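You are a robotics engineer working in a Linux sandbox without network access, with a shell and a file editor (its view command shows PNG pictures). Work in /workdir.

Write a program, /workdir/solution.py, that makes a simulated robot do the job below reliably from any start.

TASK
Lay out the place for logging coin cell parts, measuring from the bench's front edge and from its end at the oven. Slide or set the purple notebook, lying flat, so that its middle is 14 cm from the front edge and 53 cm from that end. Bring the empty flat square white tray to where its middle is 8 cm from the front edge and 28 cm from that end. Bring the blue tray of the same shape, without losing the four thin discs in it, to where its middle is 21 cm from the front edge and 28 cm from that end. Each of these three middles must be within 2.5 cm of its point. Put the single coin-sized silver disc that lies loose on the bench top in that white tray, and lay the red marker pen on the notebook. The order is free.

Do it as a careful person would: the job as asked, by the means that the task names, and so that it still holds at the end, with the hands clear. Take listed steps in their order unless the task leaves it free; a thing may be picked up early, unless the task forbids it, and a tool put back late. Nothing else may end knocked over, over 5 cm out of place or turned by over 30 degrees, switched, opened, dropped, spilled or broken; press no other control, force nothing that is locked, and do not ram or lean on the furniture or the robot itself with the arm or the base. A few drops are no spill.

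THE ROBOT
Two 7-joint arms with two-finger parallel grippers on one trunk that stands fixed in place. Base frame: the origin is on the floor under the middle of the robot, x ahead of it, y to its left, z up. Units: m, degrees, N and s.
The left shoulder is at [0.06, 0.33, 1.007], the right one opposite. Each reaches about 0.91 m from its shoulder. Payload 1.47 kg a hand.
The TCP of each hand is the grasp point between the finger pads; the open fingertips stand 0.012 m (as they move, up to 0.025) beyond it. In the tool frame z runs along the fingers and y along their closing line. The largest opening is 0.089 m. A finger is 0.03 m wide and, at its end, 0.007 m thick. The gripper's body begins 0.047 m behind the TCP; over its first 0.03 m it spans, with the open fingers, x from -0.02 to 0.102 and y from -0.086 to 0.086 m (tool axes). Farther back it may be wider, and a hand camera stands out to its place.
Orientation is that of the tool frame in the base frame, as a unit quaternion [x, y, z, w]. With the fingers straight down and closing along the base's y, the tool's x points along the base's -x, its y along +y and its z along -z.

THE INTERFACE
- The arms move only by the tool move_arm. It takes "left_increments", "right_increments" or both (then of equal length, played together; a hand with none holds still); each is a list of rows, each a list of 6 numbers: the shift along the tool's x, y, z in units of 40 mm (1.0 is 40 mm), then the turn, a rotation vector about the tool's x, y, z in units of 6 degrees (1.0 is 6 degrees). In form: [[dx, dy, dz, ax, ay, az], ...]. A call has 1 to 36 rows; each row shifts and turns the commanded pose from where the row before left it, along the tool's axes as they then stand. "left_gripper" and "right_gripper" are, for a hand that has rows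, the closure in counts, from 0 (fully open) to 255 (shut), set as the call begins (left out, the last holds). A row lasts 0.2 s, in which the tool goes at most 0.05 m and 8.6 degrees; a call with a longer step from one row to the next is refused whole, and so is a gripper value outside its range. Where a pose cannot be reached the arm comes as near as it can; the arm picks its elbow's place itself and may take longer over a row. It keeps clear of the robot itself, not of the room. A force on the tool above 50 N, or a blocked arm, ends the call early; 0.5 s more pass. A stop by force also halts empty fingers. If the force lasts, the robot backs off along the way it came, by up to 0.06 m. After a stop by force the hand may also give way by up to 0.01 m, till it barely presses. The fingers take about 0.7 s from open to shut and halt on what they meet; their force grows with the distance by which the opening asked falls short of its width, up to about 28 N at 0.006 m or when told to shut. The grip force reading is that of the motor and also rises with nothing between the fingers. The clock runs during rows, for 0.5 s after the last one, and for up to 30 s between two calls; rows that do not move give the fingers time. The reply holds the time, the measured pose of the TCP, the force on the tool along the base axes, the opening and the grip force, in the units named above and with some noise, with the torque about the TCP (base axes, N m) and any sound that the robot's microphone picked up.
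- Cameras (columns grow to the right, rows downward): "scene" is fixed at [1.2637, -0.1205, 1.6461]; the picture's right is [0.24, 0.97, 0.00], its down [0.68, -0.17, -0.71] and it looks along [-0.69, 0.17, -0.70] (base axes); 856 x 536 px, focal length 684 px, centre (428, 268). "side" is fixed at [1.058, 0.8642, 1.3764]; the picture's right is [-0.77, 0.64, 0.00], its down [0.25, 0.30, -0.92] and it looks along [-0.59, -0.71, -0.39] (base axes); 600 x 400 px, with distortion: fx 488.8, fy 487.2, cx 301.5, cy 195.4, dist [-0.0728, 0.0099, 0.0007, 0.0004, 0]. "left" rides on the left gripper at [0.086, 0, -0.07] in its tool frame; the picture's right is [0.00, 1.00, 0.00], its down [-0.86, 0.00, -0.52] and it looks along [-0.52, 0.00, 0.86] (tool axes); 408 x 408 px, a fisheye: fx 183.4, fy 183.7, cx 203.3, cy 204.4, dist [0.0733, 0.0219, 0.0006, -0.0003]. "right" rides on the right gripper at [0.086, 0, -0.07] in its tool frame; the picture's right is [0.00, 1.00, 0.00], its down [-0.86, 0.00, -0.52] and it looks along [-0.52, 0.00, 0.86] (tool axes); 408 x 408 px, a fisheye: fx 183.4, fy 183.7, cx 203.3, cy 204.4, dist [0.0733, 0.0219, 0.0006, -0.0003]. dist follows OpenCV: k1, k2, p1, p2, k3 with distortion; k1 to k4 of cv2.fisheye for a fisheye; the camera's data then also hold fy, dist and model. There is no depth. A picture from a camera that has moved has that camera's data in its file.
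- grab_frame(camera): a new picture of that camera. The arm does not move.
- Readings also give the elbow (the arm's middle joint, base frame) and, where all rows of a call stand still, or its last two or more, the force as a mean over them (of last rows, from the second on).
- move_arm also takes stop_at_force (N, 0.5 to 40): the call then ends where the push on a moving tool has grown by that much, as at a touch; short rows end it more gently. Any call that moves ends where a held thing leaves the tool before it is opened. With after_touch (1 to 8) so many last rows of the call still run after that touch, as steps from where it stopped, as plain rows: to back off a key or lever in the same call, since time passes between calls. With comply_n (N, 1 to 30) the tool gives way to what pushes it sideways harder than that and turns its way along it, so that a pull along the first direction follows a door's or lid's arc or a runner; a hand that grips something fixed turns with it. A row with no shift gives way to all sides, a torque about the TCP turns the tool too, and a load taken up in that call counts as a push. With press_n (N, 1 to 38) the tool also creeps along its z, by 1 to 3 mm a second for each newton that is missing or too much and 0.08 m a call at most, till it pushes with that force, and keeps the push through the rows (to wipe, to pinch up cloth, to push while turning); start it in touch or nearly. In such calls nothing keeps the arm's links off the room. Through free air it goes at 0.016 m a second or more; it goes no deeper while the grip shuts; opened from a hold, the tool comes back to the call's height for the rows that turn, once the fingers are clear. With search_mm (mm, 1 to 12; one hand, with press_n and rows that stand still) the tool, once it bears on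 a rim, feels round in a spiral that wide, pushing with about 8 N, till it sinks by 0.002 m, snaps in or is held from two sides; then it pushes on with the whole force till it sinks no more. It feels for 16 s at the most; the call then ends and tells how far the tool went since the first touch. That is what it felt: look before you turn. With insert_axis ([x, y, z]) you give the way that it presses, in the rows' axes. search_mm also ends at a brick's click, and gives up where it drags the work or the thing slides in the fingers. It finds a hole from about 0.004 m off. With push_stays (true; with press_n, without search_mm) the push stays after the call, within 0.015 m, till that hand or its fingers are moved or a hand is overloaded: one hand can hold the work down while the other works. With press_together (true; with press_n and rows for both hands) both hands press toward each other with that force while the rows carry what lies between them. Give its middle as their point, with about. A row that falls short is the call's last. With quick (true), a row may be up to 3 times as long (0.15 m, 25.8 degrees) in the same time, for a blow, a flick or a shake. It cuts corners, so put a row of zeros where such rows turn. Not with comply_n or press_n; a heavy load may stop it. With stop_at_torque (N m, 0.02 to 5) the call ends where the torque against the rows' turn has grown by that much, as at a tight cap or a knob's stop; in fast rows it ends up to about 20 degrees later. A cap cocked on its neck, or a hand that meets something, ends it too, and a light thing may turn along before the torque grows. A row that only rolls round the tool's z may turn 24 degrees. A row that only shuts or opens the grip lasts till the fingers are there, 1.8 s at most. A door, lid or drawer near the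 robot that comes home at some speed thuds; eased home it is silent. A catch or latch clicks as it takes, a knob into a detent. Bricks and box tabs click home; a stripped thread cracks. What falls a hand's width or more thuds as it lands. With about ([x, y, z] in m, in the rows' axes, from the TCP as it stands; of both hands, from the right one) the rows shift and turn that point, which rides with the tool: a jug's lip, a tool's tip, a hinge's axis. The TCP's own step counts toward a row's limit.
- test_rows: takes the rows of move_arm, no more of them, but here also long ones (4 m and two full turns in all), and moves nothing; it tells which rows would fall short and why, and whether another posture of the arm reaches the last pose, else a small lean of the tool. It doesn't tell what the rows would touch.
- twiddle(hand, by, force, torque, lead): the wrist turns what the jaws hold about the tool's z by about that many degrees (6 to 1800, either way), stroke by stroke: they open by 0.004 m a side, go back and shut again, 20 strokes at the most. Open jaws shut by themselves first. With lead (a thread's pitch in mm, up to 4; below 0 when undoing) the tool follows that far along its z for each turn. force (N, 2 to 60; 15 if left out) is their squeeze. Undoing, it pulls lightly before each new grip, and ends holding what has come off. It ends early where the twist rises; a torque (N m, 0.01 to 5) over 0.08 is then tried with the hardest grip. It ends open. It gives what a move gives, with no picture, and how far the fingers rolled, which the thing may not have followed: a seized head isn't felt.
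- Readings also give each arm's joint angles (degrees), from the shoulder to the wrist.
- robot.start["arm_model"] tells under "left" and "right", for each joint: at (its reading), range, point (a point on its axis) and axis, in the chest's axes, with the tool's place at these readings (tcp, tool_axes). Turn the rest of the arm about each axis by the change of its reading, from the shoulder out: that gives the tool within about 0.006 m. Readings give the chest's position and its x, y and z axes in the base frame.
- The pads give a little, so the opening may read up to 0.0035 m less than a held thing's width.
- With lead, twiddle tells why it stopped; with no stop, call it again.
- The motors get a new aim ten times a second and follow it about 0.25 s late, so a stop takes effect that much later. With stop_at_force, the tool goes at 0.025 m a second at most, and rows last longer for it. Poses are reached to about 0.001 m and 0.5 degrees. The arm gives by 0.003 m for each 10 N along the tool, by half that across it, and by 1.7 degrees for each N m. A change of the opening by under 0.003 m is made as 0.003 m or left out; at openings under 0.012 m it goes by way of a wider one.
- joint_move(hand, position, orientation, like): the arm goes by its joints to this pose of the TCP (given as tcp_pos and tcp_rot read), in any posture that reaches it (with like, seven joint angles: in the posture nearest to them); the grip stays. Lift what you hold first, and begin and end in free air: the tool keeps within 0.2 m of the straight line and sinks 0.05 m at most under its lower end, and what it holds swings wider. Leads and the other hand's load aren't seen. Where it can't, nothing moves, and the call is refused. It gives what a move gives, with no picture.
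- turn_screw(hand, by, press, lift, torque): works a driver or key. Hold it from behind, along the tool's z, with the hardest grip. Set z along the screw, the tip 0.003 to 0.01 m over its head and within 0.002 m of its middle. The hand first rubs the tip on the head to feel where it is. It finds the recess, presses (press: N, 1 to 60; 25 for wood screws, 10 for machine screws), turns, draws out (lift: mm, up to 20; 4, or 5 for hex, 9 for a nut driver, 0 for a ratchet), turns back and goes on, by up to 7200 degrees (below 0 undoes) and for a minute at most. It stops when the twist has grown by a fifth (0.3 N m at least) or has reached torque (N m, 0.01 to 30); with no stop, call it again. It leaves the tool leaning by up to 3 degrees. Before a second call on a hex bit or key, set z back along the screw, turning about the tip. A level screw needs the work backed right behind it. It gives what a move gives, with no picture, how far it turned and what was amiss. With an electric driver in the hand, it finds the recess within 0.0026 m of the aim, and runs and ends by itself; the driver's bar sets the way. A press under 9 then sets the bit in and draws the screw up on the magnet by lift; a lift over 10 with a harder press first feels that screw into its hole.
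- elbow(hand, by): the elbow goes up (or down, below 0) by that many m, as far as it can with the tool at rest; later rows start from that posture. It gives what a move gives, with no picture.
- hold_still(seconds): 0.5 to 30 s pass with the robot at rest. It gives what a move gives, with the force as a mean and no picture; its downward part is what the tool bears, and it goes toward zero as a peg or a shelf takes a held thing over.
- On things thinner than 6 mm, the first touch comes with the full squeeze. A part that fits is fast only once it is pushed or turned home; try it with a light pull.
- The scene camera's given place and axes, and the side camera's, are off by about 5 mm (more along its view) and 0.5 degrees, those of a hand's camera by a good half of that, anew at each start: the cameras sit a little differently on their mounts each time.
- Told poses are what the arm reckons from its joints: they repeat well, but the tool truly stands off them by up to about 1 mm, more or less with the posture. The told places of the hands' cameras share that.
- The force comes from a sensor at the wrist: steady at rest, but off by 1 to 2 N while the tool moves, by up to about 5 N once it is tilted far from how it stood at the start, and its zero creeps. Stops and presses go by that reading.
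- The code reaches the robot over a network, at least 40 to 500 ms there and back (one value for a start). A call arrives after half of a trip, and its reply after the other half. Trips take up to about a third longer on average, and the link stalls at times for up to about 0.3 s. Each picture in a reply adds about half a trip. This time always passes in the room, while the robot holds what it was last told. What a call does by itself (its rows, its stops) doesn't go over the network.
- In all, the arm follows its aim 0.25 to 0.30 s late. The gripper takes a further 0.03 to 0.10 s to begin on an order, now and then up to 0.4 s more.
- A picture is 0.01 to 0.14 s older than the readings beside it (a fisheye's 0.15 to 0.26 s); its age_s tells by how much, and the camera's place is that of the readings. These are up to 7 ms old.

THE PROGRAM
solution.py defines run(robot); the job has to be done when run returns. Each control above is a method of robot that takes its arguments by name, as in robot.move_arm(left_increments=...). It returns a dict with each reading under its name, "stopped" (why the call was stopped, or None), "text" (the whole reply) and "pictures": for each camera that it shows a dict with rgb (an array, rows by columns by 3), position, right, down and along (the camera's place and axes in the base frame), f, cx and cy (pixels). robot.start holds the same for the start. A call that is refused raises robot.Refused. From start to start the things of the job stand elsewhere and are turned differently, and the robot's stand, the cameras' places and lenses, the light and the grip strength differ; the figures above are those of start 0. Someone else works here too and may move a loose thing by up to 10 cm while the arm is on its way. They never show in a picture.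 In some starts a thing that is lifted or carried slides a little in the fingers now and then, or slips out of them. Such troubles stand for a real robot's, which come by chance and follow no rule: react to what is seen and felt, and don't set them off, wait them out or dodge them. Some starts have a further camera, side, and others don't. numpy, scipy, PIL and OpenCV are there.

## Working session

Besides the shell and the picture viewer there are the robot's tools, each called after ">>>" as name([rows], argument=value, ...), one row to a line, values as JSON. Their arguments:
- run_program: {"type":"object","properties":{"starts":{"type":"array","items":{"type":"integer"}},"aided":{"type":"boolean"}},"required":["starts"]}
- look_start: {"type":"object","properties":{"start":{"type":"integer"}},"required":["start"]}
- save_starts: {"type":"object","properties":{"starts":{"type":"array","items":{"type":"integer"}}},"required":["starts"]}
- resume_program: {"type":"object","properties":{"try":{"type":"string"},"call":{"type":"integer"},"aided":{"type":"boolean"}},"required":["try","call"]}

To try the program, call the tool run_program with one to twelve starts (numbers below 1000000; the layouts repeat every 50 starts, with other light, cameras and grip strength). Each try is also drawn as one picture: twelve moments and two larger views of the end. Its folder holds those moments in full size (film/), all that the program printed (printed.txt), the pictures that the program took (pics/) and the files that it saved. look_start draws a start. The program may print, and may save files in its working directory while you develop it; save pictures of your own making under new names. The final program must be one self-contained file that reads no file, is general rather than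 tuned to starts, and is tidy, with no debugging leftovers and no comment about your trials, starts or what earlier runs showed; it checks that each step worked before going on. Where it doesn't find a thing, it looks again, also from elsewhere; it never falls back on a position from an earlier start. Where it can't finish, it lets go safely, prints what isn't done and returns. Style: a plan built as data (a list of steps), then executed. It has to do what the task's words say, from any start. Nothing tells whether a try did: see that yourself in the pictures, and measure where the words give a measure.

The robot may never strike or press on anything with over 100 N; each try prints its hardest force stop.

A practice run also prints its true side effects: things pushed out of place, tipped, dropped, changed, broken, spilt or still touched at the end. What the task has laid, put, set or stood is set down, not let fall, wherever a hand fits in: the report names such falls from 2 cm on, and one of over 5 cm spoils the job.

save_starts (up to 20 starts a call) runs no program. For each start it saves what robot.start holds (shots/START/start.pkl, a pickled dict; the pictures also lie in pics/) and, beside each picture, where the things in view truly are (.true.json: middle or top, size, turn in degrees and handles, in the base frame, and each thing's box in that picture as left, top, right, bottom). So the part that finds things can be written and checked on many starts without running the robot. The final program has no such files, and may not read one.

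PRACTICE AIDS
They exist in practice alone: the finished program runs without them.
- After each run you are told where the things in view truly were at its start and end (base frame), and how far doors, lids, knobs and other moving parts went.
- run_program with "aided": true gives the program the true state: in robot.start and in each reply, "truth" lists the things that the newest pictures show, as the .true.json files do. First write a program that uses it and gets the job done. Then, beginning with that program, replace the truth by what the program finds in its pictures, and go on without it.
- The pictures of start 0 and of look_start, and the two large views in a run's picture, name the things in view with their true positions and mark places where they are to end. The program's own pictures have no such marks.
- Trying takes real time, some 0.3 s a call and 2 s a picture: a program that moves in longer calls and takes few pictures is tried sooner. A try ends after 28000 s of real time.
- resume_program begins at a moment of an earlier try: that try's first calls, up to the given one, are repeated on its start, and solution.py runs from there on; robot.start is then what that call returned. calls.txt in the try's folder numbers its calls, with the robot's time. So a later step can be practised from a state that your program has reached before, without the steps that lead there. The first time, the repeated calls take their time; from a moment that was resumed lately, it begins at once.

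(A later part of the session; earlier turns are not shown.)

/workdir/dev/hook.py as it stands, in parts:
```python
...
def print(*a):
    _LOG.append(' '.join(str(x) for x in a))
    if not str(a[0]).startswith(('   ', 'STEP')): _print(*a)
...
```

```bash
cd /workdir; cat > dev/moves.py <<'E'
import sys,re
for d in sys.argv[1:]:
    step=None; L=open(d+'/log.txt').read().split('\n'); closed=False
    for i,l in enumerate(L):
        if l.startswith('STEP'): step=l[5:]
        if "_gripper': 255" in l or 'press_n' in l: closed=True
        elif "_gripper" in l: closed=False
        m=re.match(r'\s+TRUE (.*) now',l)
        if m:
            nxt=next(x for x in L[i:]+['#'] if x.strip().startswith('#'))
            act=closed or 'press_n' in nxt or "': 255" in nxt
            if (m[1]==step or (step=='white tray' and m[1]=='silver disc')) and act: continue
            print(d[5:],'step',step,'|',l.strip()[5:],'|',re.sub(r' F \[.*','',nxt.strip())[:90])
E
python3 dev/moves.py runs/007_start2 runs/008_start*; grep -n -E '#7[2-9] |#8[0-2] ' runs/008_start8/log.txt | cut -c1-150
```

```text
71:   #73 t121.6 move_ r n1 {'right_gripper': 139} pos [0.731, -0.0537, 0.9389] w 0.0405 F [-0.2, -0.1, -0.4] q [16, 43, 10, 63, -11, 59, 12]  
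72:   #74 t122.5 move_ r n1  pos [0.731, -0.0537, 0.9389] w 0.0405 F [-0.2, 0.0, -0.4] q [16, 43, 10, 63, -11, 59, 12]  
73:   #75 t127.2 move_ r n19 {'stop_at_force': 3.0} pos [0.7319, -0.0533, 0.8876] w 0.0405 F [-0.6, -0.1, 0.9] q [16, 46, 10, 67, -11, 52, 13]  19 (ri
75:   #76 t128.9 move_ r n1 {'right_gripper': 255} pos [0.732, -0.0534, 0.8889] w 0.0200 F [0.0, -0.3, 2.3] q [16, 46, 10, 67, -11, 52, 13]  
77:   #77 t130.2 move_ r n3  pos [0.7304, -0.0533, 0.9102] w 0.0200 F [0.2, -0.1, -0.6] q [16, 44, 10, 67, -11, 54, 13]  
80:   #78 t131.8 move_ r n9  pos [0.6662, -0.0891, 0.9098] w 0.0000 F [0.2, -0.2, -0.1] q [12, 28, 11, 94, -10, 43, 13]  5 (right hand): the held thin
83:   #79 t132.9 move_ r n2  pos [0.6658, -0.0888, 0.9388] w 0.0000 F [0.3, 0.1, -0.3] q [12, 26, 11, 91, -9, 47, 12]  
84:   #80 t134.4 move_ r n1 {'right_gripper': 0} pos [0.6659, -0.0887, 0.9388] w 0.0887 F [0.2, 0.2, -0.2] q [12, 26, 11, 91, -9, 47, 12]  
85:   #81 t135.4 move_ r n1  pos [0.6863, -0.0715, 0.9605] w 0.0887 F [-0.3, -0.3, 0.0] q [12, 30, 13, 81, -9, 53, 5]  Traceback (most recent call last):
  File "/workdir/dev/moves.py", line 3, in <module>
    step=None; L=open(d+'/log.txt').read().split('\n'); closed=False
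                 ~~~~^^^^^^^^^^^^^^
FileNotFoundError: [Errno 2] No such file or directory: 'runs/007_start2/log.txt'
```

```bash
cd /workdir; python3 dev/moves.py runs/008_start*; grep -c . runs/008_start8/log.txt; grep -A12 -n '#80 ' runs/008_start8/log.txt | grep TRUE; grep "TRUE white" runs/008_start8/log.txt; grep TRUE runs/007_start2/printed.txt | cut -c1-140
```

```text
008_start12 step marker pen | marker pen now [0.494, -0.067, 0.868] yaw -18.0 tilt 32 (was [0.51, -0.015, 0.869] yaw -15.0) | #33 t62.3 move_ l n5  pos [0.5101, -0.015, 0.9353] w 0.0887
008_start12 step marker pen | marker pen now [0.494, -0.067, 0.868] yaw -18.0 tilt 35 (was [0.494, -0.067, 0.868] yaw -18.0) | #35 t63.6 move_ l n2  pos [0.4945, -0.0667, 0.9343] w 0.0887
008_start24 step notebook | marker pen now [0.543, 0.081, 0.876] yaw 90.0 tilt 1 (was [0.543, 0.081, 0.869] yaw 90.0) | #28 t54.2 move_ l n1  pos [0.5416, 0.0812, 0.8943] w 0.0168
008_start24 step notebook | marker pen now [0.639, 0.011, 0.875] yaw -180.0 tilt 1 (was [0.543, 0.081, 0.876] yaw 90.0) | #29 t58.9 move_ l n19  pos [0.6393, 0.01, 0.8931] w 0.0168
008_start24 step notebook | marker pen now [0.639, 0.012, 0.869] yaw -180.0 tilt 1 (was [0.639, 0.011, 0.875] yaw -180.0) | #30 t60.6 move_ l n5 {'stop_at_force': 2.5} pos [0.6388, 0.0104, 0.8871] w 0.0168
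008_start4 step marker pen | marker pen now [0.507, -0.021, 0.868] yaw -23.0 tilt 36 (was [0.51, 0.035, 0.869] yaw -15.0) | #33 t55.4 move_ l n5  pos [0.5109, 0.0351, 0.9354] w 0.0888
008_start6 step marker pen | marker pen now [0.558, -0.061, 0.869] yaw -21.0 tilt 4 (was [0.56, -0.015, 0.869] yaw -15.0) | #33 t68.1 move_ l n5  pos [0.5608, -0.0143, 0.9355] w 0.0884
008_start6 step marker pen | marker pen now [0.559, -0.09, 0.87] yaw -30.0 tilt 96 (was [0.558, -0.061, 0.869] yaw -21.0) | #35 t70.0 move_ l n2  pos [0.5593, -0.0899, 0.9347] w 0.0884
008_start6 step marker pen | marker pen now [0.558, -0.09, 0.87] yaw -30.0 tilt 90 (was [0.559, -0.09, 0.87] yaw -30.0) | #35 t70.0 move_ l n2  pos [0.5593, -0.0899, 0.9347] w 0.0884
008_start8 step silver disc | white tray now [0.608, -0.134, 0.867] yaw 90.0 tilt 0 (was [0.608, -0.121, 0.867] yaw 90.0) | #78 t131.8 move_ r n9  pos [0.6662, -0.0891, 0.9098] w 0.0000
008_start8 step silver disc | white tray now [0.604, -0.19, 0.867] yaw 90.0 tilt 0 (was [0.608, -0.134, 0.867] yaw 90.0) | #79 t132.9 move_ r n2  pos [0.6658, -0.0888, 0.9388] w 0.0000
146
91-      TRUE silver disc now [0.688, -0.073, 0.882] yaw -17.0 tilt 0 (was [0.689, -0.073, 0.862] yaw -17.0)
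93-      TRUE silver disc now [0.604, -0.19, 0.882] yaw -17.0 tilt 0 (was [0.688, -0.073, 0.882] yaw -17.0)
95-      TRUE silver disc now [0.605, -0.19, 0.865] yaw -17.0 tilt 0 (was [0.604, -0.19, 0.882] yaw -17.0)
      TRUE white tray now [0.58, -0.289, 0.874] yaw 60.0 tilt 0 (was [0.58, -0.289, 0.867] yaw 60.0)
      TRUE white tray now [0.609, -0.121, 0.874] yaw 90.0 tilt 0 (was [0.58, -0.289, 0.874] yaw 60.0)
      TRUE white tray now [0.608, -0.121, 0.867] yaw 90.0 tilt 0 (was [0.609, -0.121, 0.874] yaw 90.0)
      TRUE white tray now [0.608, -0.134, 0.867] yaw 90.0 tilt 0 (was [0.608, -0.121, 0.867] yaw 90.0)
      TRUE white tray now [0.604, -0.19, 0.867] yaw 90.0 tilt 0 (was [0.608, -0.134, 0.867] yaw 90.0)
      TRUE white tray now [0.604, -0.19, 0.874] yaw 90.0 tilt 0 (was [0.604, -0.19, 0.867] yaw 90.0)
      TRUE white tray now [0.61, -0.121, 0.873] yaw 90.0 tilt 0 (was [0.604, -0.19, 0.874] yaw 90.0)
      TRUE white tray now [0.61, -0.121, 0.867] yaw 90.0 tilt 0 (was [0.61, -0.121, 0.873] yaw 90.0)
      TRUE notebook now [0.673, 0.182, 0.866] yaw -89.0 tilt 0 (was [0.676, 0.522, 0.866] yaw -90.0)
      TRUE notebook now [0.672, 0.132, 0.866] yaw -90.0 tilt 0 (was [0.673, 0.182, 0.866] yaw -89.0)
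      TRUE marker pen now [0.599, -0.087, 0.868] yaw -21.0 tilt 46 (was [0.61, -0.015, 0.869] yaw -15.0)
      TRUE marker pen now [0.6, -0.083, 0.869] yaw -21.0 tilt 20 (was [0.599, -0.087, 0.868] yaw -21.0)
      TRUE marker pen now [0.6, -0.084, 0.869] yaw -21.0 tilt 14 (was [0.6, -0.083, 0.869] yaw -21.0)
      TRUE marker pen now [0.599, -0.084, 0.889] yaw -21.0 tilt 14 (was [0.6, -0.084, 0.869] yaw -21.0)
      TRUE marker pen now [0.673, 0.131, 0.889] yaw 0.0 tilt 14 (was [0.599, -0.084, 0.889] yaw -21.0)
      TRUE marker pen now [0.673, 0.131, 0.882] yaw 0.0 tilt 14 (was [0.673, 0.131, 0.889] yaw 0.0)
      TRUE marker pen now [0.673, 0.13, 0.882] yaw 0.0 tilt 18 (was [0.673, 0.131, 0.882] yaw 0.0)
      TRUE white tray now [0.613, -0.218, 0.874] yaw -88.0 tilt 0 (was [0.612, -0.218, 0.867] yaw -88.0)
      TRUE white tray now [0.608, -0.118, 0.874] yaw -89.0 tilt 0 (was [0.613, -0.218, 0.874] yaw -88.0)
      TRUE white tray now [0.608, -0.118, 0.867] yaw -89.0 tilt 0 (was [0.608, -0.118, 0.874] yaw -89.0)
      TRUE silver disc now [0.771, -0.004, 0.882] yaw -9.0 tilt 0 (was [0.772, -0.005, 0.861] yaw -10.0)
      TRUE silver disc now [0.607, -0.118, 0.883] yaw -9.0 tilt 0 (was [0.771, -0.004, 0.882] yaw -9.0)
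      TRUE silver disc now [0.607, -0.118, 0.866] yaw -9.0 tilt 0 (was [0.607, -0.118, 0.883] yaw -9.0)
      TRUE blue tray now [0.769, -0.216, 0.874] yaw 111.0 tilt 0 (was [0.77, -0.216, 0.867] yaw 111.0)
      TRUE blue tray now [0.74, -0.121, 0.874] yaw 90.0 tilt 0 (was [0.769, -0.216, 0.874] yaw 111.0)
      TRUE blue tray now [0.739, -0.119, 0.867] yaw 90.0 tilt 0 (was [0.74, -0.121, 0.874] yaw 90.0)
```

```bash
cd /workdir && ls -la . src dev && cat src/a_head.py
```

```text
.:
total 52
drwxr-xr-x  8 agent agent  4096 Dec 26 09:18 .
drwxr-xr-x 22 root  root   4096 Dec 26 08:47 ..
drwxr-xr-x  2 agent agent  4096 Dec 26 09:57 dev
drwxr-xr-x  2 agent agent  4096 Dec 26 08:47 pics
drwxr-xr-x 17 agent agent  4096 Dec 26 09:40 runs
drwxr-xr-x 32 agent agent  4096 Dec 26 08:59 shots
-rw-r--r--  1 agent agent 17218 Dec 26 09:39 solution.py
drwxr-xr-x  2 agent agent  4096 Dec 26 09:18 src
drwxr-xr-x  3 agent agent  4096 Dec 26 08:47 start0

dev:
total 7456
drwxr-xr-x 2 agent agent    4096 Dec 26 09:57 .
drwxr-xr-x 8 agent agent    4096 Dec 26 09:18 ..
-rwxr-xr-x 1 agent agent     479 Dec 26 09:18 build.sh
-rwxr-xr-x 1 agent agent     243 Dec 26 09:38 ctx.sh
-rw-r--r-- 1 agent agent    4410 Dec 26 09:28 hook.py
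-rw-r--r-- 1 agent agent    2718 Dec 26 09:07 lib0.py
-rw-r--r-- 1 agent agent 2552812 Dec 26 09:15 m1.png
-rw-r--r-- 1 agent agent 2397454 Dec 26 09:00 m2.png
-rw-r--r-- 1 agent agent 2635129 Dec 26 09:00 m3.png
-rw-r--r-- 1 agent agent     813 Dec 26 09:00 mont.py
-rw-r--r-- 1 agent agent     670 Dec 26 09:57 moves.py
-rw-r--r-- 1 agent agent     778 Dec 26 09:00 summ.py

src:
total 52
drwxr-xr-x 2 agent agent  4096 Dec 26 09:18 .
drwxr-xr-x 8 agent agent  4096 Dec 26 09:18 ..
-rw-r--r-- 1 agent agent  6228 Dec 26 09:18 a_head.py
-rw-r--r-- 1 agent agent   191 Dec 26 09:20 b_stub.py
-rw-r--r-- 1 agent agent  9128 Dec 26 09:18 c_hands.py
-rw-r--r-- 1 agent agent 20007 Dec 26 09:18 d_job.py
"""Lay out the place for logging coin cell parts.

The hand cameras measure the bench's corner and find the five things. PLAN says
what goes where. Each step is looked at before and after it is done, and is done
again if it did not work. Lengths are in metres and angles in degrees.
"""
from dataclasses import dataclass, replace
from itertools import product

import cv2
import numpy as np
from scipy.optimize import least_squares
from scipy.spatial.transform import Rotation

NOTEBOOK, PEN, DISC = "notebook", "marker pen", "silver disc"
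WHITE_TRAY, BLUE_TRAY = "white tray", "blue tray"


@dataclass(frozen=True)
class Step:
    action: str           # "slide" or "carry"
    thing: str
    point: tuple = None   # where its middle goes: (from the front edge, from the oven end)
    onto: str = None      # or the thing that it goes on or in


PLAN = [
    Step("slide", NOTEBOOK, point=(0.14, 0.53)),
    Step("carry", PEN, onto=NOTEBOOK),
    Step("carry", WHITE_TRAY, point=(0.08, 0.28)),
    Step("carry", DISC, onto=WHITE_TRAY),
    Step("carry", BLUE_TRAY, point=(0.21, 0.28)),
]


@dataclass(frozen=True)
class Shape:
    length: float
    width: float
    height: float
    corner: float         # radius of the outline's corners
    floor: float = None   # height of the face that other things can lie on


@dataclass(frozen=True)
class Grip:
    approach: float       # opening on the way down
    release: float        # opening that lets go
    tips: float           # height of the fingertips over the thing's foot
    depth: float          # how far the tips reach below the line of contact
    held: tuple           # least and greatest opening with the thing between the pads


TRAY_SHAPE = Shape(0.085, 0.080, 0.014, 0.008, floor=0.004)
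TRAY_WALL = 0.003
TRAY_GRIP = Grip(0.026, 0.020, 0.0065, 0.006, (0.001, 0.008))
SHAPES = {
    NOTEBOOK: Shape(0.210, 0.155, 0.013, 0.003, floor=0.013),
    PEN: Shape(0.135, 0.018, 0.018, 0.003),
    DISC: Shape(0.020, 0.020, 0.003, 0.010),
    WHITE_TRAY: TRAY_SHAPE,
    BLUE_TRAY: TRAY_SHAPE,
}
GRIPS = {
    PEN: Grip(0.042, 0.036, 0.002, 0.007, (0.013, 0.024)),
    DISC: Grip(0.040, 0.030, 0.0, 0.003, (0.014, 0.023)),
    WHITE_TRAY: TRAY_GRIP,
    BLUE_TRAY: TRAY_GRIP,
}
THIN_DISCS = 4            # in the blue tray

BENCH_HEIGHT = 0.86       # serves for the first pictures, until the top has been felt
STRIP_DEPTH = 0.31        # the bench is free this far from its front edge
STRIP_LENGTH = 1.15       # and is searched this far from its end
LOW_GEAR = (0.40, 0.105)  # up to this depth, what stands behind the strip is lower than this

HOVER = 0.05              # fingertips over the bench between places
CARRY_GAP = 0.007         # a carried thing passes this far over what lies under it
AIM_TOLERANCE = 0.010     # a middle further than this from its point is moved again
TASK_TOLERANCE = 0.020    # the task's 2.5 cm, less the error of measuring
TRIES = 6                 # of one step
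ROUNDS = 3                # of the whole plan


class Trouble(Exception):
    """An action did not go as meant."""


# ---------------------------------------------------------------- geometry

def unit(angle):
    return np.array([np.cos(np.radians(angle)), np.sin(np.radians(angle))])


def turned(points, angle):
    c, s = unit(angle)
    return np.asarray(points) @ np.array([[c, s], [-s, c]])


def bearing(vector):
    return float(np.degrees(np.arctan2(vector[1], vector[0])))


def wrap(angle, period=360.0):
    return (angle + period / 2) % period - period / 2


def distance(a, b):
    return float(np.linalg.norm(np.subtract(a, b)))


@dataclass(frozen=True, eq=False)
class Spot:
    """Where a thing lies: its middle, the way its length runs, its foot over the bench."""
    shape: Shape
    xy: np.ndarray
    yaw: float = 0.0
    foot: float = 0.0

    @property
    def top(self):
        return self.foot + self.shape.height

    @property
    def core(self):
        """Half sizes of the rectangle through the centres of the rounded corners."""
        return np.array([self.shape.length, self.shape.width]) / 2 - self.shape.corner

    def gap(self, points):
        """Distance of points from the outline, below zero inside it."""
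        q = np.abs(turned(np.asarray(points) - self.xy, -self.yaw)) - self.core
        outside = np.linalg.norm(np.maximum(q, 0), axis=-1)
        return outside + np.minimum(q.max(axis=-1), 0) - self.shape.corner

    def outline(self):
        """Points round the outline, about a centimetre apart."""
        points = []
        for side, (a, b) in enumerate([self.core, self.core[::-1]] * 2):
            straight = [(a + self.shape.corner, t) for t in np.linspace(-b, b, int(b / 0.005) + 2)]
            points.append(turned(straight + [(a, b) + self.shape.corner * unit(45)], 90 * side))
        return self.xy + turned(np.vstack(points), self.yaw)

    def clearance(self, other):
        return float(min(self.gap(other.outline()).min(), other.gap(self.outline()).min()))

    def holds(self, other):
        """Whether the other thing's middle lies on or in this one."""
        return self.shape.floor is not None and other.shape.floor is None and self.gap(other.xy) < 0


def sweep(stops):
    """The spots that a thing passes on straight ways between the stops."""
    passed = [stops[0]]
    for a, b in zip(stops, stops[1:]):
        n = int(max(distance(a.xy, b.xy) / 0.015, abs(b.yaw - a.yaw) / 10)) + 1
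        passed += [replace(b, xy=a.xy + t * (b.xy - a.xy), yaw=a.yaw + t * (b.yaw - a.yaw))
                   for t in np.arange(1, n + 1) / n]
    return passed


@dataclass(frozen=True, eq=False)
class Bench:
    """The bench's corner at the oven, the way from its front edge to its back, its height."""
    corner: np.ndarray
    yaw: float
    z: float

    def at(self, depth, along):
        return self.corner + turned([depth, along], self.yaw)

    def measure(self, xy):
        """(from the front edge, from the oven end) of points."""
        return turned(np.asarray(xy) - self.corner, -self.yaw)

    def in_strip(self, xy, margin=0.0):
        local = self.measure(xy)
        return np.all((local > margin) & (local < np.array([STRIP_DEPTH, STRIP_LENGTH]) - margin), axis=-1)
```

```bash
cd /workdir && cat src/c_hands.py
```

```text
# ---------------------------------------------------------------- hands

FULL_OPENING = 0.0888
OPENING_PER_COUNT = 0.00035
FINGER_WIDTH, FINGER_THICKNESS = 0.030, 0.010
HEEL = np.array([-FINGER_WIDTH / 2, 0.0, 0.025])   # fingertip edge away from the camera, tool axes
CAMERA = np.array([0.086, 0.0, -0.07])
BODY = np.array([[0.102, 0.025, -0.047], [0.102, -0.025, -0.047], [0.02, 0.086, -0.047],
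                 [0.02, -0.086, -0.047], [-0.02, 0.086, -0.047], [-0.02, -0.086, -0.047],
                 [-0.06, 0.0, -0.08]])             # the gripper's outermost low points
SHOULDERS = {"left": np.array([0.06, 0.33, 1.007]), "right": np.array([0.06, -0.33, 1.007])}
WRIST_BACK, WRIST_OFFSET = 0.247, 0.076            # from the TCP to the wrist's centre
WRIST_REACH = (0.30, 0.628)                        # of that centre from the shoulder
WRIST_TURN = 130                                   # of the hand from the arm's bearing
LEANS = (0, 10, 15, 20, 25, 30, 35, 40)


@dataclass(frozen=True, eq=False)
class Stance:
    """A pose of a hand whose fingers point down and close along a level line.

    The camera side looks along `facing`. The fingers lean that way by `lean`, which lengthens
    the reach and lifts the camera. `heel` is then the lowest point of the fingers.
    """
    heel: np.ndarray
    facing: float
    lean: float

    @classmethod
    def gripping(cls, xy, z, facing, lean, depth=0.0):
        """With the middle of the pads' contact, `depth` over the tips, above xy."""
        slope = np.tan(np.radians(lean))
        back = min(FINGER_WIDTH, depth * (1 / slope - slope)) / 2 if lean else FINGER_WIDTH / 2
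        return cls(np.append(xy - back * unit(facing), z), facing, lean)

    @property
    def axes(self):
        (cf, sf), (cl, sl) = unit(self.facing), unit(self.lean)
        return np.array([[cf * cl, sf, cf * sl], [sf * cl, -cf, sf * sl], [sl, 0.0, -cl]])

    @property
    def tcp(self):
        return self.heel - self.axes @ HEEL

    def at_height(self, z):
        return replace(self, heel=np.append(self.heel[:2], z))

    def towards(self, other, t):
        return Stance(self.heel + t * (other.heel - self.heel),
                      self.facing + t * (other.facing - self.facing), self.lean + t * (other.lean - self.lean))

    def fingers(self, opening):
        """Points on the ground plan of both fingers."""
        across = np.array([0, FINGER_THICKNESS]) + opening / 2
        points = list(product(np.linspace(-0.003, FINGER_WIDTH, 4), [*across, *-across]))
        return self.heel[:2] + turned(points, self.facing)

    def intrusion(self, bench):
        """How far the gripper's body reaches into the equipment behind the free strip."""
        points = self.tcp + BODY @ self.axes.T
        depth, height = bench.measure(points[:, :2])[:, 0], points[:, 2] - bench.z
        low = np.minimum(depth - STRIP_DEPTH, LOW_GEAR[1] - height)
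        return float(max(np.maximum(low, depth - LOW_GEAR[0]).max(), 0.0))


class Hand:
    """One arm with its gripper and camera."""

    def __init__(self, robot, side):
        self.robot, self.side = robot, side
        self.shoulder = SHOULDERS[side]
        self.reading = robot.start
        self.aim = self.measured()
        self.holding = None
        self.home = Stance(self.shoulder + [0.36, 0.0, 0.05], 0.0, 0.0)

    def measured(self):
        axes = Rotation.from_quat(self.reading[f"{self.side}_tcp_rot"]).as_matrix()
        return np.array(self.reading[f"{self.side}_tcp_pos"]), axes

    @property
    def opening(self):
        return self.reading[f"{self.side}_grip_width"]

    @property
    def stance(self):
        tcp, axes = self.aim
        lean = float(np.degrees(np.arcsin(axes[2, 0])))
        return Stance(tcp + axes @ HEEL, self.facing_near(tcp[:2], bearing(axes[:2, 0])), lean)

    def bearing_of(self, xy):
        return bearing(xy - self.shoulder[:2])

    def facing_near(self, xy, facing):
        """The same facing, counted from the arm's bearing, round which the wrist can turn."""
        return self.bearing_of(xy) + wrap(facing - self.bearing_of(xy))

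    def reaches(self, stance):
        fingers = stance.axes[:, 2]
        wrist = stance.tcp - WRIST_BACK * fingers - self.shoulder
        along = wrist @ fingers
        stretch = np.hypot(along, np.linalg.norm(wrist - along * fingers) - WRIST_OFFSET)
        turn = abs(stance.facing - self.bearing_of(stance.heel[:2]))
        return WRIST_REACH[0] < stretch < WRIST_REACH[1] and turn <= WRIST_TURN

    def unfold(self):
        """Go home in the elbow-up posture, in which every joint has room both ways."""
        self.reading = self.robot.joint_move(
            hand=self.side, position=self.home.tcp.tolist(), like=[0, 0, 0, 100, 0, 80, 0],
            orientation=Rotation.from_matrix(self.home.axes).as_quat().tolist())
        self.aim = self.measured()

    def _rows(self, stances, speed):
        """Rows of move_arm through the stances, and the pose that they end in."""
        stride, swing = 0.2 * speed, min(8.0, 50 * speed + 1)
        (tcp, axes), last, rows = self.aim, self.stance, []
        for stance in stances:
            turn = np.hypot(stance.facing - last.facing, stance.lean - last.lean)
            way = distance(stance.heel, last.heel) + np.radians(turn) * np.linalg.norm(HEEL)
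            n = int(max(way / stride, turn / swing)) + 1
            for between in (last.towards(stance, (i + 1) / n) for i in range(n)):
                shift = axes.T @ (between.tcp - tcp) / 0.04
                spin = Rotation.from_matrix(axes.T @ between.axes).as_rotvec(degrees=True) / 6
                rows.append([*shift.tolist(), *spin.tolist()])
                tcp, axes = between.tcp, between.axes
            last = stance
        return rows, (tcp, axes)

    def _play(self, stances, speed, **options):
        """Move through the stances; tell why the move was stopped, if it was."""
        rows, end = self._rows(stances, speed)
        for i in range(0, len(rows), 36):
            self.reading = self.robot.move_arm(**{f"{self.side}_increments": rows[i:i + 36]}, **options)
            if self.reading["stopped"]:
                break
        arrived = not self.reading["stopped"] and distance(self.measured()[0], end[0]) < 0.004
        self.aim = end if arrived and "press_n" not in options else self.measured()
        return self.reading["stopped"]

    def _force(self):
        return float(np.linalg.norm(self.reading[f"{self.side}_wrist_force"]))

    def go(self, *stances, speed=0.2):
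        """Move through free air, and make sure of the arrival and of what is held."""
        for _ in range(3):
            stopped = self._play(stances, speed)
            self.check_hold()
            if distance(self.measured()[0], stances[-1].tcp) < 0.005:
                return
            if stopped and ("force" in stopped or "blocked" in stopped):
                break
            stances = stances[-1:]
        raise Trouble(f"the {self.side} hand did not get where it was sent ({stopped})")

    def lower(self, z, force=3.0):
        """Go down slowly to z or to a touch; tell whether it touched."""
        stopped = self._play([self.stance.at_height(z)], 0.015, stop_at_force=force)
        self.check_hold()
        return bool(stopped)

    def rise(self, z):
        if self.stance.heel[2] < z - 0.002:
            self.go(self.stance.at_height(z), speed=0.1)

    def drag(self, stances, force):
        """Press down and move through the stances."""
        self._play([self.stance] * 3, 0.05, press_n=force)
        z = self.stance.heel[2]
        self._play([stance.at_height(z) for stance in stances], 0.05, press_n=force)

    def open_to(self, opening):
        self.holding = None
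        if abs(self.opening - opening) > 0.002:
            self._set_gripper(round((FULL_OPENING - opening) / OPENING_PER_COUNT))

    def close_on(self, grip):
        self._set_gripper(255)
        self.holding = grip
        self.check_hold()

    def check_hold(self):
        if self.holding and not self.holding.held[0] <= self.opening <= self.holding.held[1]:
            raise Trouble(f"the {self.side} hand has no proper hold (opening {self.opening:.4f} m)")

    def _set_gripper(self, counts):
        self.reading = self.robot.move_arm(
            **{f"{self.side}_increments": [[0.0] * 6], f"{self.side}_gripper": int(counts)})

    def view(self):
        picture = self.robot.grab_frame(camera=self.side)["pictures"][self.side]
        return View(picture, hand=(*self.measured(), self.opening))

    def stance_to_see(self, xy, z):
        """A stance with the camera at height z, as nearly over xy as the arm can bring it."""
        facing = self.bearing_of(xy)
        for back, lean in product(np.arange(-0.02, 0.5, 0.02), (15, 25, 35)):
            stance = Stance(np.append(xy - back * unit(facing), z), facing, lean)
            stance = replace(stance, heel=stance.heel + stance.axes @ (HEEL - CAMERA))
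            if self.reaches(stance):
                return stance
        raise Trouble(f"the {self.side} hand cannot get a view of that place")
```

```bash
cd /workdir && cat src/d_job.py
```

```text
# ---------------------------------------------------------------- choosing grips and ways

@dataclass(frozen=True, eq=False)
class Transfer:
    """One way to pick a thing up and to set it down."""
    hand: Hand
    start: Spot
    end: Spot
    pick: Stance

    def stance_at(self, spot):
        """The hand's stance when the held thing is at that spot."""
        turn = spot.yaw - self.start.yaw
        xy = spot.xy + turned(self.pick.heel[:2] - self.start.xy, turn)
        return Stance(np.append(xy, self.pick.heel[2] + spot.foot - self.start.foot),
                      self.pick.facing + turn, self.pick.lean)


def holds_on(name, spot):
    """Pairs of a point to close on and a facing of the hand that suit the thing."""
    if name == DISC:
        return [(spot.xy, facing) for facing in range(0, 360, 15)]
    if name == PEN:
        return [(spot.xy, spot.yaw + flip) for flip in (0, 180)]
    walls = (np.array([spot.shape.length, spot.shape.width] * 2) - TRAY_WALL) / 2
    return [(spot.xy + half * unit(spot.yaw + 90 * i), spot.yaw + 90 * i + flip)
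            for i, half in enumerate(walls) for flip in (90, -90)]


def turns_of(name, spot, yaw):
    """Turns that the thing may make on its way, each with a cost; square to yaw is best."""
    if name == DISC:
        return [(turn, 0.0) for turn in (0, -25, 25, -50, 50)]
    period = 180 if name == PEN else 90
    square = (yaw - spot.yaw) % period
    return [(square, 0.0), (square - period, 0.0)] + [(turn, 1.0) for turn in (0, -30, 30)]


def crowding(points, others):
    """A cost that rises steeply as the points come near other things."""
    gap = min((other.gap(points).min() for other in others), default=1.0)
    return float(max(0.0, 1 - gap / 0.012)) ** 2 * 6


def choose_transfer(hands, bench, name, start, goal, others):
    """The hand, hold, lean and turn that bring the thing to its goal with most room to spare."""
    grip = GRIPS[name]
    beside_start = [other for other in others if not other.holds(start)]
    beside_goal = [other for other in others if not other.holds(goal) and not start.holds(other)]
    choices = []
    for hand, (xy, facing), (turn, cost) in product(hands, holds_on(name, start), turns_of(name, start, goal.yaw)):
        facing = hand.facing_near(xy, facing)
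        end = replace(goal, yaw=start.yaw + turn)
        for lean in LEANS:
            pick = Stance.gripping(xy, bench.z + start.foot + grip.tips, facing, lean, grip.depth)
            transfer = Transfer(hand, start, end, pick)
            place = transfer.stance_at(end)
            if not all(hand.reaches(s.at_height(s.heel[2] + HOVER)) for s in (pick, place)):
                continue
            if max(pick.intrusion(bench), place.intrusion(bench)) > 0:
                continue
            cost += crowding(pick.fingers(grip.approach), beside_start)
            cost += crowding(np.vstack([place.fingers(grip.release), end.outline()]), beside_goal)
            cost += 0.02 * lean + 0.003 * abs(turn) + 0.004 * abs(facing - hand.bearing_of(xy))
            cost += distance(xy, hand.shoulder[:2]) + distance(end.xy, hand.shoulder[:2])
            choices.append((cost, transfer))
            break
    if not choices:
        raise Trouble(f"no hand can take the {name} from where it lies to its place")
    return min(choices, key=lambda choice: choice[0])[1]


def choose_way(bench, transfer, grip, others):
    """The stops of a low way that passes over as few other things as it can."""
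    start, end = transfer.start, transfer.end
    others = [other for other in others if not start.holds(other)]
    middle = replace(end, xy=(start.xy + end.xy) / 2, yaw=(start.yaw + end.yaw) / 2)
    detours = [replace(middle, xy=middle.xy + size * unit(angle))
               for size, angle in product((0.04, 0.08, 0.12), range(0, 360, 45))]
    ways = [[start, end]] + [[start, via, end] for via in detours
                             if bench.in_strip(via.outline(), 0.01).all()
                             and transfer.hand.reaches(transfer.stance_at(via))
                             and not transfer.stance_at(via).intrusion(bench)]
    choices = []
    for stops in ways:
        points = np.vstack([part for spot in sweep(stops)
                            for part in (spot.outline(), transfer.stance_at(spot).fingers(grip.held[1]))])
        under = [other for other in others if other.gap(points).min() < 0.008]
        foot = max([start.foot, end.foot] + [other.top for other in under]) + CARRY_GAP
        length = sum(distance(a.xy, b.xy) for a, b in zip(stops, stops[1:]))
        choices.append((len(under) + length, [replace(stop, foot=foot) for stop in stops]))
    return min(choices, key=lambda choice: choice[0])[1]


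def free_spot(bench, wanted, others, room):
    """The spot nearest to the wanted one that keeps that much room from the others."""
    spots = [replace(wanted, xy=bench.at(depth, along), foot=0.0)
             for depth, along in product(np.arange(0.05, 0.25, 0.02), np.arange(0.05, 0.9, 0.02))]
    for spot in sorted(spots, key=lambda spot: distance(spot.xy, wanted.xy)):
        if bench.in_strip(spot.outline(), 0.025).all() and all(spot.clearance(o) > room for o in others):
            return spot
    raise Trouble("there is no free place on the bench")


# ---------------------------------------------------------------- the job

class Job:
    """What is known of the bench and the things, and the actions that PLAN is made of."""

    def __init__(self, robot):
        self.robot = robot
        self.left, self.right = Hand(robot, "left"), Hand(robot, "right")
        self.hands = (self.left, self.right)
        self.bench = None
        self.z = BENCH_HEIGHT
        self.seen = {}
        self.thin_discs = None

    # Moving between places

    def travel(self, hand, stance):
        """Bring a hand to a stance at hover height or above, with the other hand out of its way."""
        for other in self.hands:
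            if other is not hand:
                self.send_home(other)
        hand.rise(self.z + HOVER)
        hand.go(stance.at_height(max(stance.heel[2], self.z + HOVER)))

    def send_home(self, hand):
        if distance(hand.stance.heel, hand.home.heel) > 0.02:
            hand.rise(self.z + HOVER)
            hand.go(hand.home)

    def let_go(self, hand):
        """Set down whatever the hand may hold, open it and lift it clear."""
        grip, hand.holding = hand.holding, None
        if grip:
            if hand.opening >= grip.held[0]:
                hand.lower(self.z + grip.tips - 0.002)
                hand.open_to(min(FULL_OPENING, max(grip.release, hand.opening + 0.008)))
        hand.rise(self.z + HOVER)
        hand.open_to(FULL_OPENING)

    def nearest_hand(self, xy):
        return min(self.hands, key=lambda hand: distance(xy, hand.shoulder[:2]))

    # Looking

    def look(self, view):
        """Note and return the things that a picture shows."""
        found = find_things(view, self.bench, self.seen)
        self.seen.update(found)
        if BLUE_TRAY in found and view.pixel_size(found[BLUE_TRAY].xy, self.z) < 0.0014:
            self.thin_discs = count_thin_discs(view, self.bench, found[BLUE_TRAY])
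        return found

    def view_of(self, xy, height, hand=None):
        hand = hand or self.nearest_hand(xy)
        self.travel(hand, hand.stance_to_see(xy, self.z + height))
        hand.open_to(FULL_OPENING)
        return hand.view()

    def inspect(self, name, hand=None):
        """Look from above where the thing was last seen; tell whether it is in that picture."""
        height = 0.25 if name == NOTEBOOK else 0.19
        return name in self.look(self.view_of(self.seen[name].xy, height, hand))

    def search_views(self, near):
        """Pictures of the whole strip, first from high up and then from lower down."""
        high = [(0.17, along, 0.27) for along in (0.2, 0.45, 0.7, 0.95)]
        low = [(depth, along, 0.18) for along in np.arange(0.12, 1.0, 0.16) for depth in (0.08, 0.22)]
        for places in (high, low):
            for depth, along, height in sorted(places, key=lambda p: distance(self.bench.at(*p[:2]), near)):
                yield self.view_of(self.bench.at(depth, along), height)
            for camera in self.robot.start["pictures"]:
                if camera not in SHOULDERS:
                    yield View(self.robot.grab_frame(camera=camera)["pictures"][camera])

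    def locate(self, name, hand=None):
        """Where the thing is now, by a close look; it is searched for if it is not where it was."""
        if name in self.seen and self.inspect(name, hand):
            return self.seen[name]
        near = self.seen.pop(name).xy if name in self.seen else self.bench.at(0.17, 0.4)
        for view in self.search_views(near):
            if name in self.look(view):
                if self.inspect(name):
                    return self.seen[name]
                del self.seen[name]
        raise Trouble(f"the {name} is not to be seen")

    def survey(self, alongs):
        """Look over the strip from above; return the names of the things seen."""
        names = set()
        for along in alongs:
            names |= set(self.look(self.view_of(self.bench.at(0.17, along), 0.25)))
        return names

    # Getting ready

    def prepare(self):
        self.unfold_arms()
        self.measure_bench()
        self.survey((0.4, 0.8))
        for name in SHAPES:
            if name not in self.seen:
                try:
                    self.locate(name)
                except Trouble as trouble:
                    print(trouble)
        if abs(self.feel_bench()) > 0.004:
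            self.measure_bench()
            self.survey((0.4, 0.8))

    def unfold_arms(self):
        waiting = list(self.hands)
        for hand in self.hands * 2:
            if hand in waiting:
                try:
                    hand.unfold()
                    waiting.remove(hand)
                except self.robot.Refused:
                    hand.go(replace(hand.stance, heel=hand.home.heel))
        if waiting:
            raise Trouble("an arm cannot get into its working posture")

    def measure_bench(self):
        """Find the bench's corner in pictures from two places that agree about it."""
        hand, views, sightings = self.right, [], []
        for offset in ((0.55, 0.10), (0.53, 0.02), (0.62, 0.06), (0.47, 0.06), (0.55, -0.08),
                       (0.55, 0.20), (0.45, -0.08), (0.62, 0.16)):
            views.append(self.view_of(hand.shoulder[:2] + offset, 0.27, hand))
            bench = find_bench(views[-1], self.z)
            if bench is None:
                continue
            for other in sightings:
                if distance(other.corner, bench.corner) < 0.008 and abs(other.yaw - bench.yaw) < 1.5:
                    self.bench = Bench((other.corner + bench.corner) / 2, (other.yaw + bench.yaw) / 2, self.z)
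                    for view in views:
                        self.look(view)
                    return
            sightings.append(bench)
        raise Trouble("the bench's corner is not to be seen")

    def feel_bench(self):
        """Touch a free place to learn the bench's height; return by how much it was off."""
        hand = self.right
        wanted = Spot(SHAPES[DISC], self.bench.at(0.08, 0.28))
        for _ in range(3):
            free = free_spot(self.bench, wanted, self.seen.values(), 0.045)
            self.travel(hand, Stance.gripping(free.xy, self.z + HOVER, hand.bearing_of(free.xy), 0))
            self.look(hand.view())
            if all(free.clearance(other) > 0.03 for other in self.seen.values()):
                break
        hand.open_to(0.02)
        touched = hand.lower(self.z - 0.03)
        error = hand.stance.heel[2] - self.z
        if touched:
            self.z += error
            self.bench = replace(self.bench, z=self.z)
        self.let_go(hand)
        return error if touched else 0.0

    # Steps

    def others(self, name):
        return [spot for other, spot in self.seen.items() if other != name]

    def goal(self, step):
        shape = SHAPES[step.thing]
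        if step.point:
            return Spot(shape, self.bench.at(*step.point), self.bench.yaw)
        base = self.seen[step.onto]
        return Spot(shape, base.xy, base.yaw, base.foot + base.shape.floor)

    def is_done(self, step, tolerance):
        spot = self.seen.get(step.thing)
        if spot is None:
            return False
        if step.point:
            return distance(spot.xy, self.bench.at(*step.point)) <= tolerance
        base = self.seen.get(step.onto)
        return base is not None and base.gap(spot.outline()).max() < 0

    def perform(self, step):
        """Do a step, and again until a picture shows it done."""
        for _ in range(TRIES):
            if self.is_done(step, AIM_TOLERANCE):
                return
            try:
                for name in (step.thing, step.onto):
                    if name and name not in self.seen:
                        self.locate(name)
                {"slide": self.slide, "carry": self.carry}[step.action](step)
            except (Trouble, self.robot.Refused) as trouble:
                print(f"{step.thing}: {trouble}")
                for hand in self.hands:
                    self.let_go(hand)
                if step.thing in self.seen:
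                    self.locate(step.thing)

    def clear(self, name, area):
        """Put aside the things that lie in the area which a thing needs; tell whether any did."""
        blocking = [other for other, spot in self.seen.items()
                    if other not in (name, NOTEBOOK) and (name == NOTEBOOK or not self.seen[name].holds(spot))
                    and min(spot.clearance(part) for part in area) < 0.008]
        for other in blocking:
            aside = replace(self.seen[other], yaw=self.bench.yaw)
            self.move_by_hand(other, lambda: free_spot(self.bench, aside, self.others(other) + area, 0.03))
        return bool(blocking)

    def slide(self, step):
        """Press on the thing's middle with both fingertips and draw it along the bench."""
        name, hand = step.thing, self.left
        for _ in range(4):
            start, goal = self.locate(name, hand), self.goal(step)
            goal = replace(goal, yaw=start.yaw + wrap(goal.yaw - start.yaw, 90))
            depth, along = self.bench.measure(start.xy)
            forward = replace(start, xy=self.bench.at(min(depth, step.point[0]), along))
            stops = [start, forward, goal]
            if self.clear(name, sweep(stops)):
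                continue
            transfer = self.pressing(hand, stops)
            self.travel(hand, transfer.pick.at_height(self.z + start.top + 0.025))
            now = self.look(hand.view()).get(name, start)
            if distance(now.xy, start.xy) > 0.02:
                continue
            hand.open_to(0.04)
            if not hand.lower(self.z + start.top - 0.005, force=4.0):
                raise Trouble("the fingers did not meet it")
            if hand.stance.heel[2] > self.z + start.top + 0.004:
                raise Trouble("something lies on it")
            hand.drag([transfer.stance_at(stop) for stop in stops[1:]], force=10.0)
            hand.rise(self.z + HOVER)
            self.seen[name] = goal
            self.locate(name, hand)
            return
        raise Trouble("its way is not free")

    def pressing(self, hand, stops):
        """Where to press so that the hand reaches all stops: as near the middle as can be."""
        start = stops[0]
        inward = unit(hand.bearing_of(start.xy) + 180)
        for shift, facing in product((0.0, 0.02, 0.04), (-90, 90, 0)):
            pick = Stance.gripping(start.xy + shift * inward, self.z + start.top, self.bench.yaw + facing, 0)
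            transfer = Transfer(hand, start, stops[-1], pick)
            if all(hand.reaches(transfer.stance_at(stop).at_height(self.z + HOVER)) for stop in stops):
                return transfer
        raise Trouble("it is out of reach")

    def carry(self, step):
        if step.point:
            self.clear(step.thing, [self.goal(step)])
        self.move_by_hand(step.thing, lambda: self.goal(step))

    def move_by_hand(self, name, goal):
        """Pick a thing up, carry it low and set it down; goal() tells where, by the newest pictures."""
        grip = GRIPS[name]
        transfer = self.hover_over(name, goal)
        hand = transfer.hand
        stops = choose_way(self.bench, transfer, grip, self.others(name))
        hand.open_to(grip.approach)
        hand.go(transfer.pick.at_height(self.z + HOVER))
        self.reach_down(hand, transfer.pick.heel[2], feel=grip.tips == 0)
        hand.close_on(grip)
        hand.go(transfer.stance_at(stops[0]), speed=0.04)
        hand.go(*[transfer.stance_at(stop) for stop in stops[1:]], speed=0.08)
        level = transfer.stance_at(transfer.end).heel[2]
        hand.lower(level - 0.006, force=2.5)
        if hand.stance.heel[2] > level + 0.006:
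            raise Trouble("something is in its place")
        hand.open_to(grip.release)
        hand.rise(self.z + transfer.end.foot + HOVER)
        hand.open_to(FULL_OPENING)
        self.seen[name] = transfer.end
        if name not in self.look(hand.view()):
            self.locate(name, hand)

    def hover_over(self, name, goal):
        """Hold the open hand over the thing until a picture from there shows it where it was thought."""
        transfer = None
        for _ in range(5):
            start = self.seen[name]
            last, transfer = transfer, choose_transfer(self.hands, self.bench, name, start, goal(), self.others(name))
            hand = transfer.hand
            if last and last.hand is hand and distance(last.start.xy, start.xy) < 0.012:
                return transfer
            self.travel(hand, transfer.pick.at_height(self.z + start.foot + HOVER))
            hand.open_to(FULL_OPENING)
            if name not in self.look(hand.view()):
                self.locate(name, hand)
        raise Trouble("it does not stay where it is")

    @staticmethod
    def reach_down(hand, level, feel):
        """Lower the fingertips to that level or, with feel, onto the surface there."""
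        hand.lower(level - 0.005 if feel else level)
        if hand.stance.heel[2] > level + 0.0025:
            raise Trouble("the fingers met something on their way down")

    def undone(self, tolerance):
        return [step for step in PLAN if not self.is_done(step, tolerance)]

    def review(self):
        """Look afresh at every thing."""
        names = self.survey((0.55, 0.28))
        for name in SHAPES:
            if name not in names:
                try:
                    self.locate(name)
                except Trouble as trouble:
                    print(trouble)

    def finish(self):
        for hand in self.hands:
            try:
                self.let_go(hand)
                self.send_home(hand)
            except (Trouble, self.robot.Refused) as trouble:
                print(trouble)

    def report(self):
        faults = [f"the {step.thing} is not in its place" for step in self.undone(TASK_TOLERANCE)]
        if self.thin_discs not in (None, THIN_DISCS):
            faults.append(f"{self.thin_discs} of {THIN_DISCS} thin discs are seen in the {BLUE_TRAY}")
        print("Not done: " + "; ".join(faults) if faults else "Done: everything is in its place.")


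def run(robot):
    job = Job(robot)
    try:
        job.prepare()
        for _ in range(ROUNDS):
            for step in PLAN:
                try:
                    job.perform(step)
                except (Trouble, robot.Refused) as trouble:
                    print(f"{step.thing}: {trouble}")
            job.review()
            if not job.undone(1.5 * AIM_TOLERANCE):
                break
    except (Trouble, robot.Refused) as trouble:
        print(trouble)
    finally:
        job.finish()
    job.report()
```

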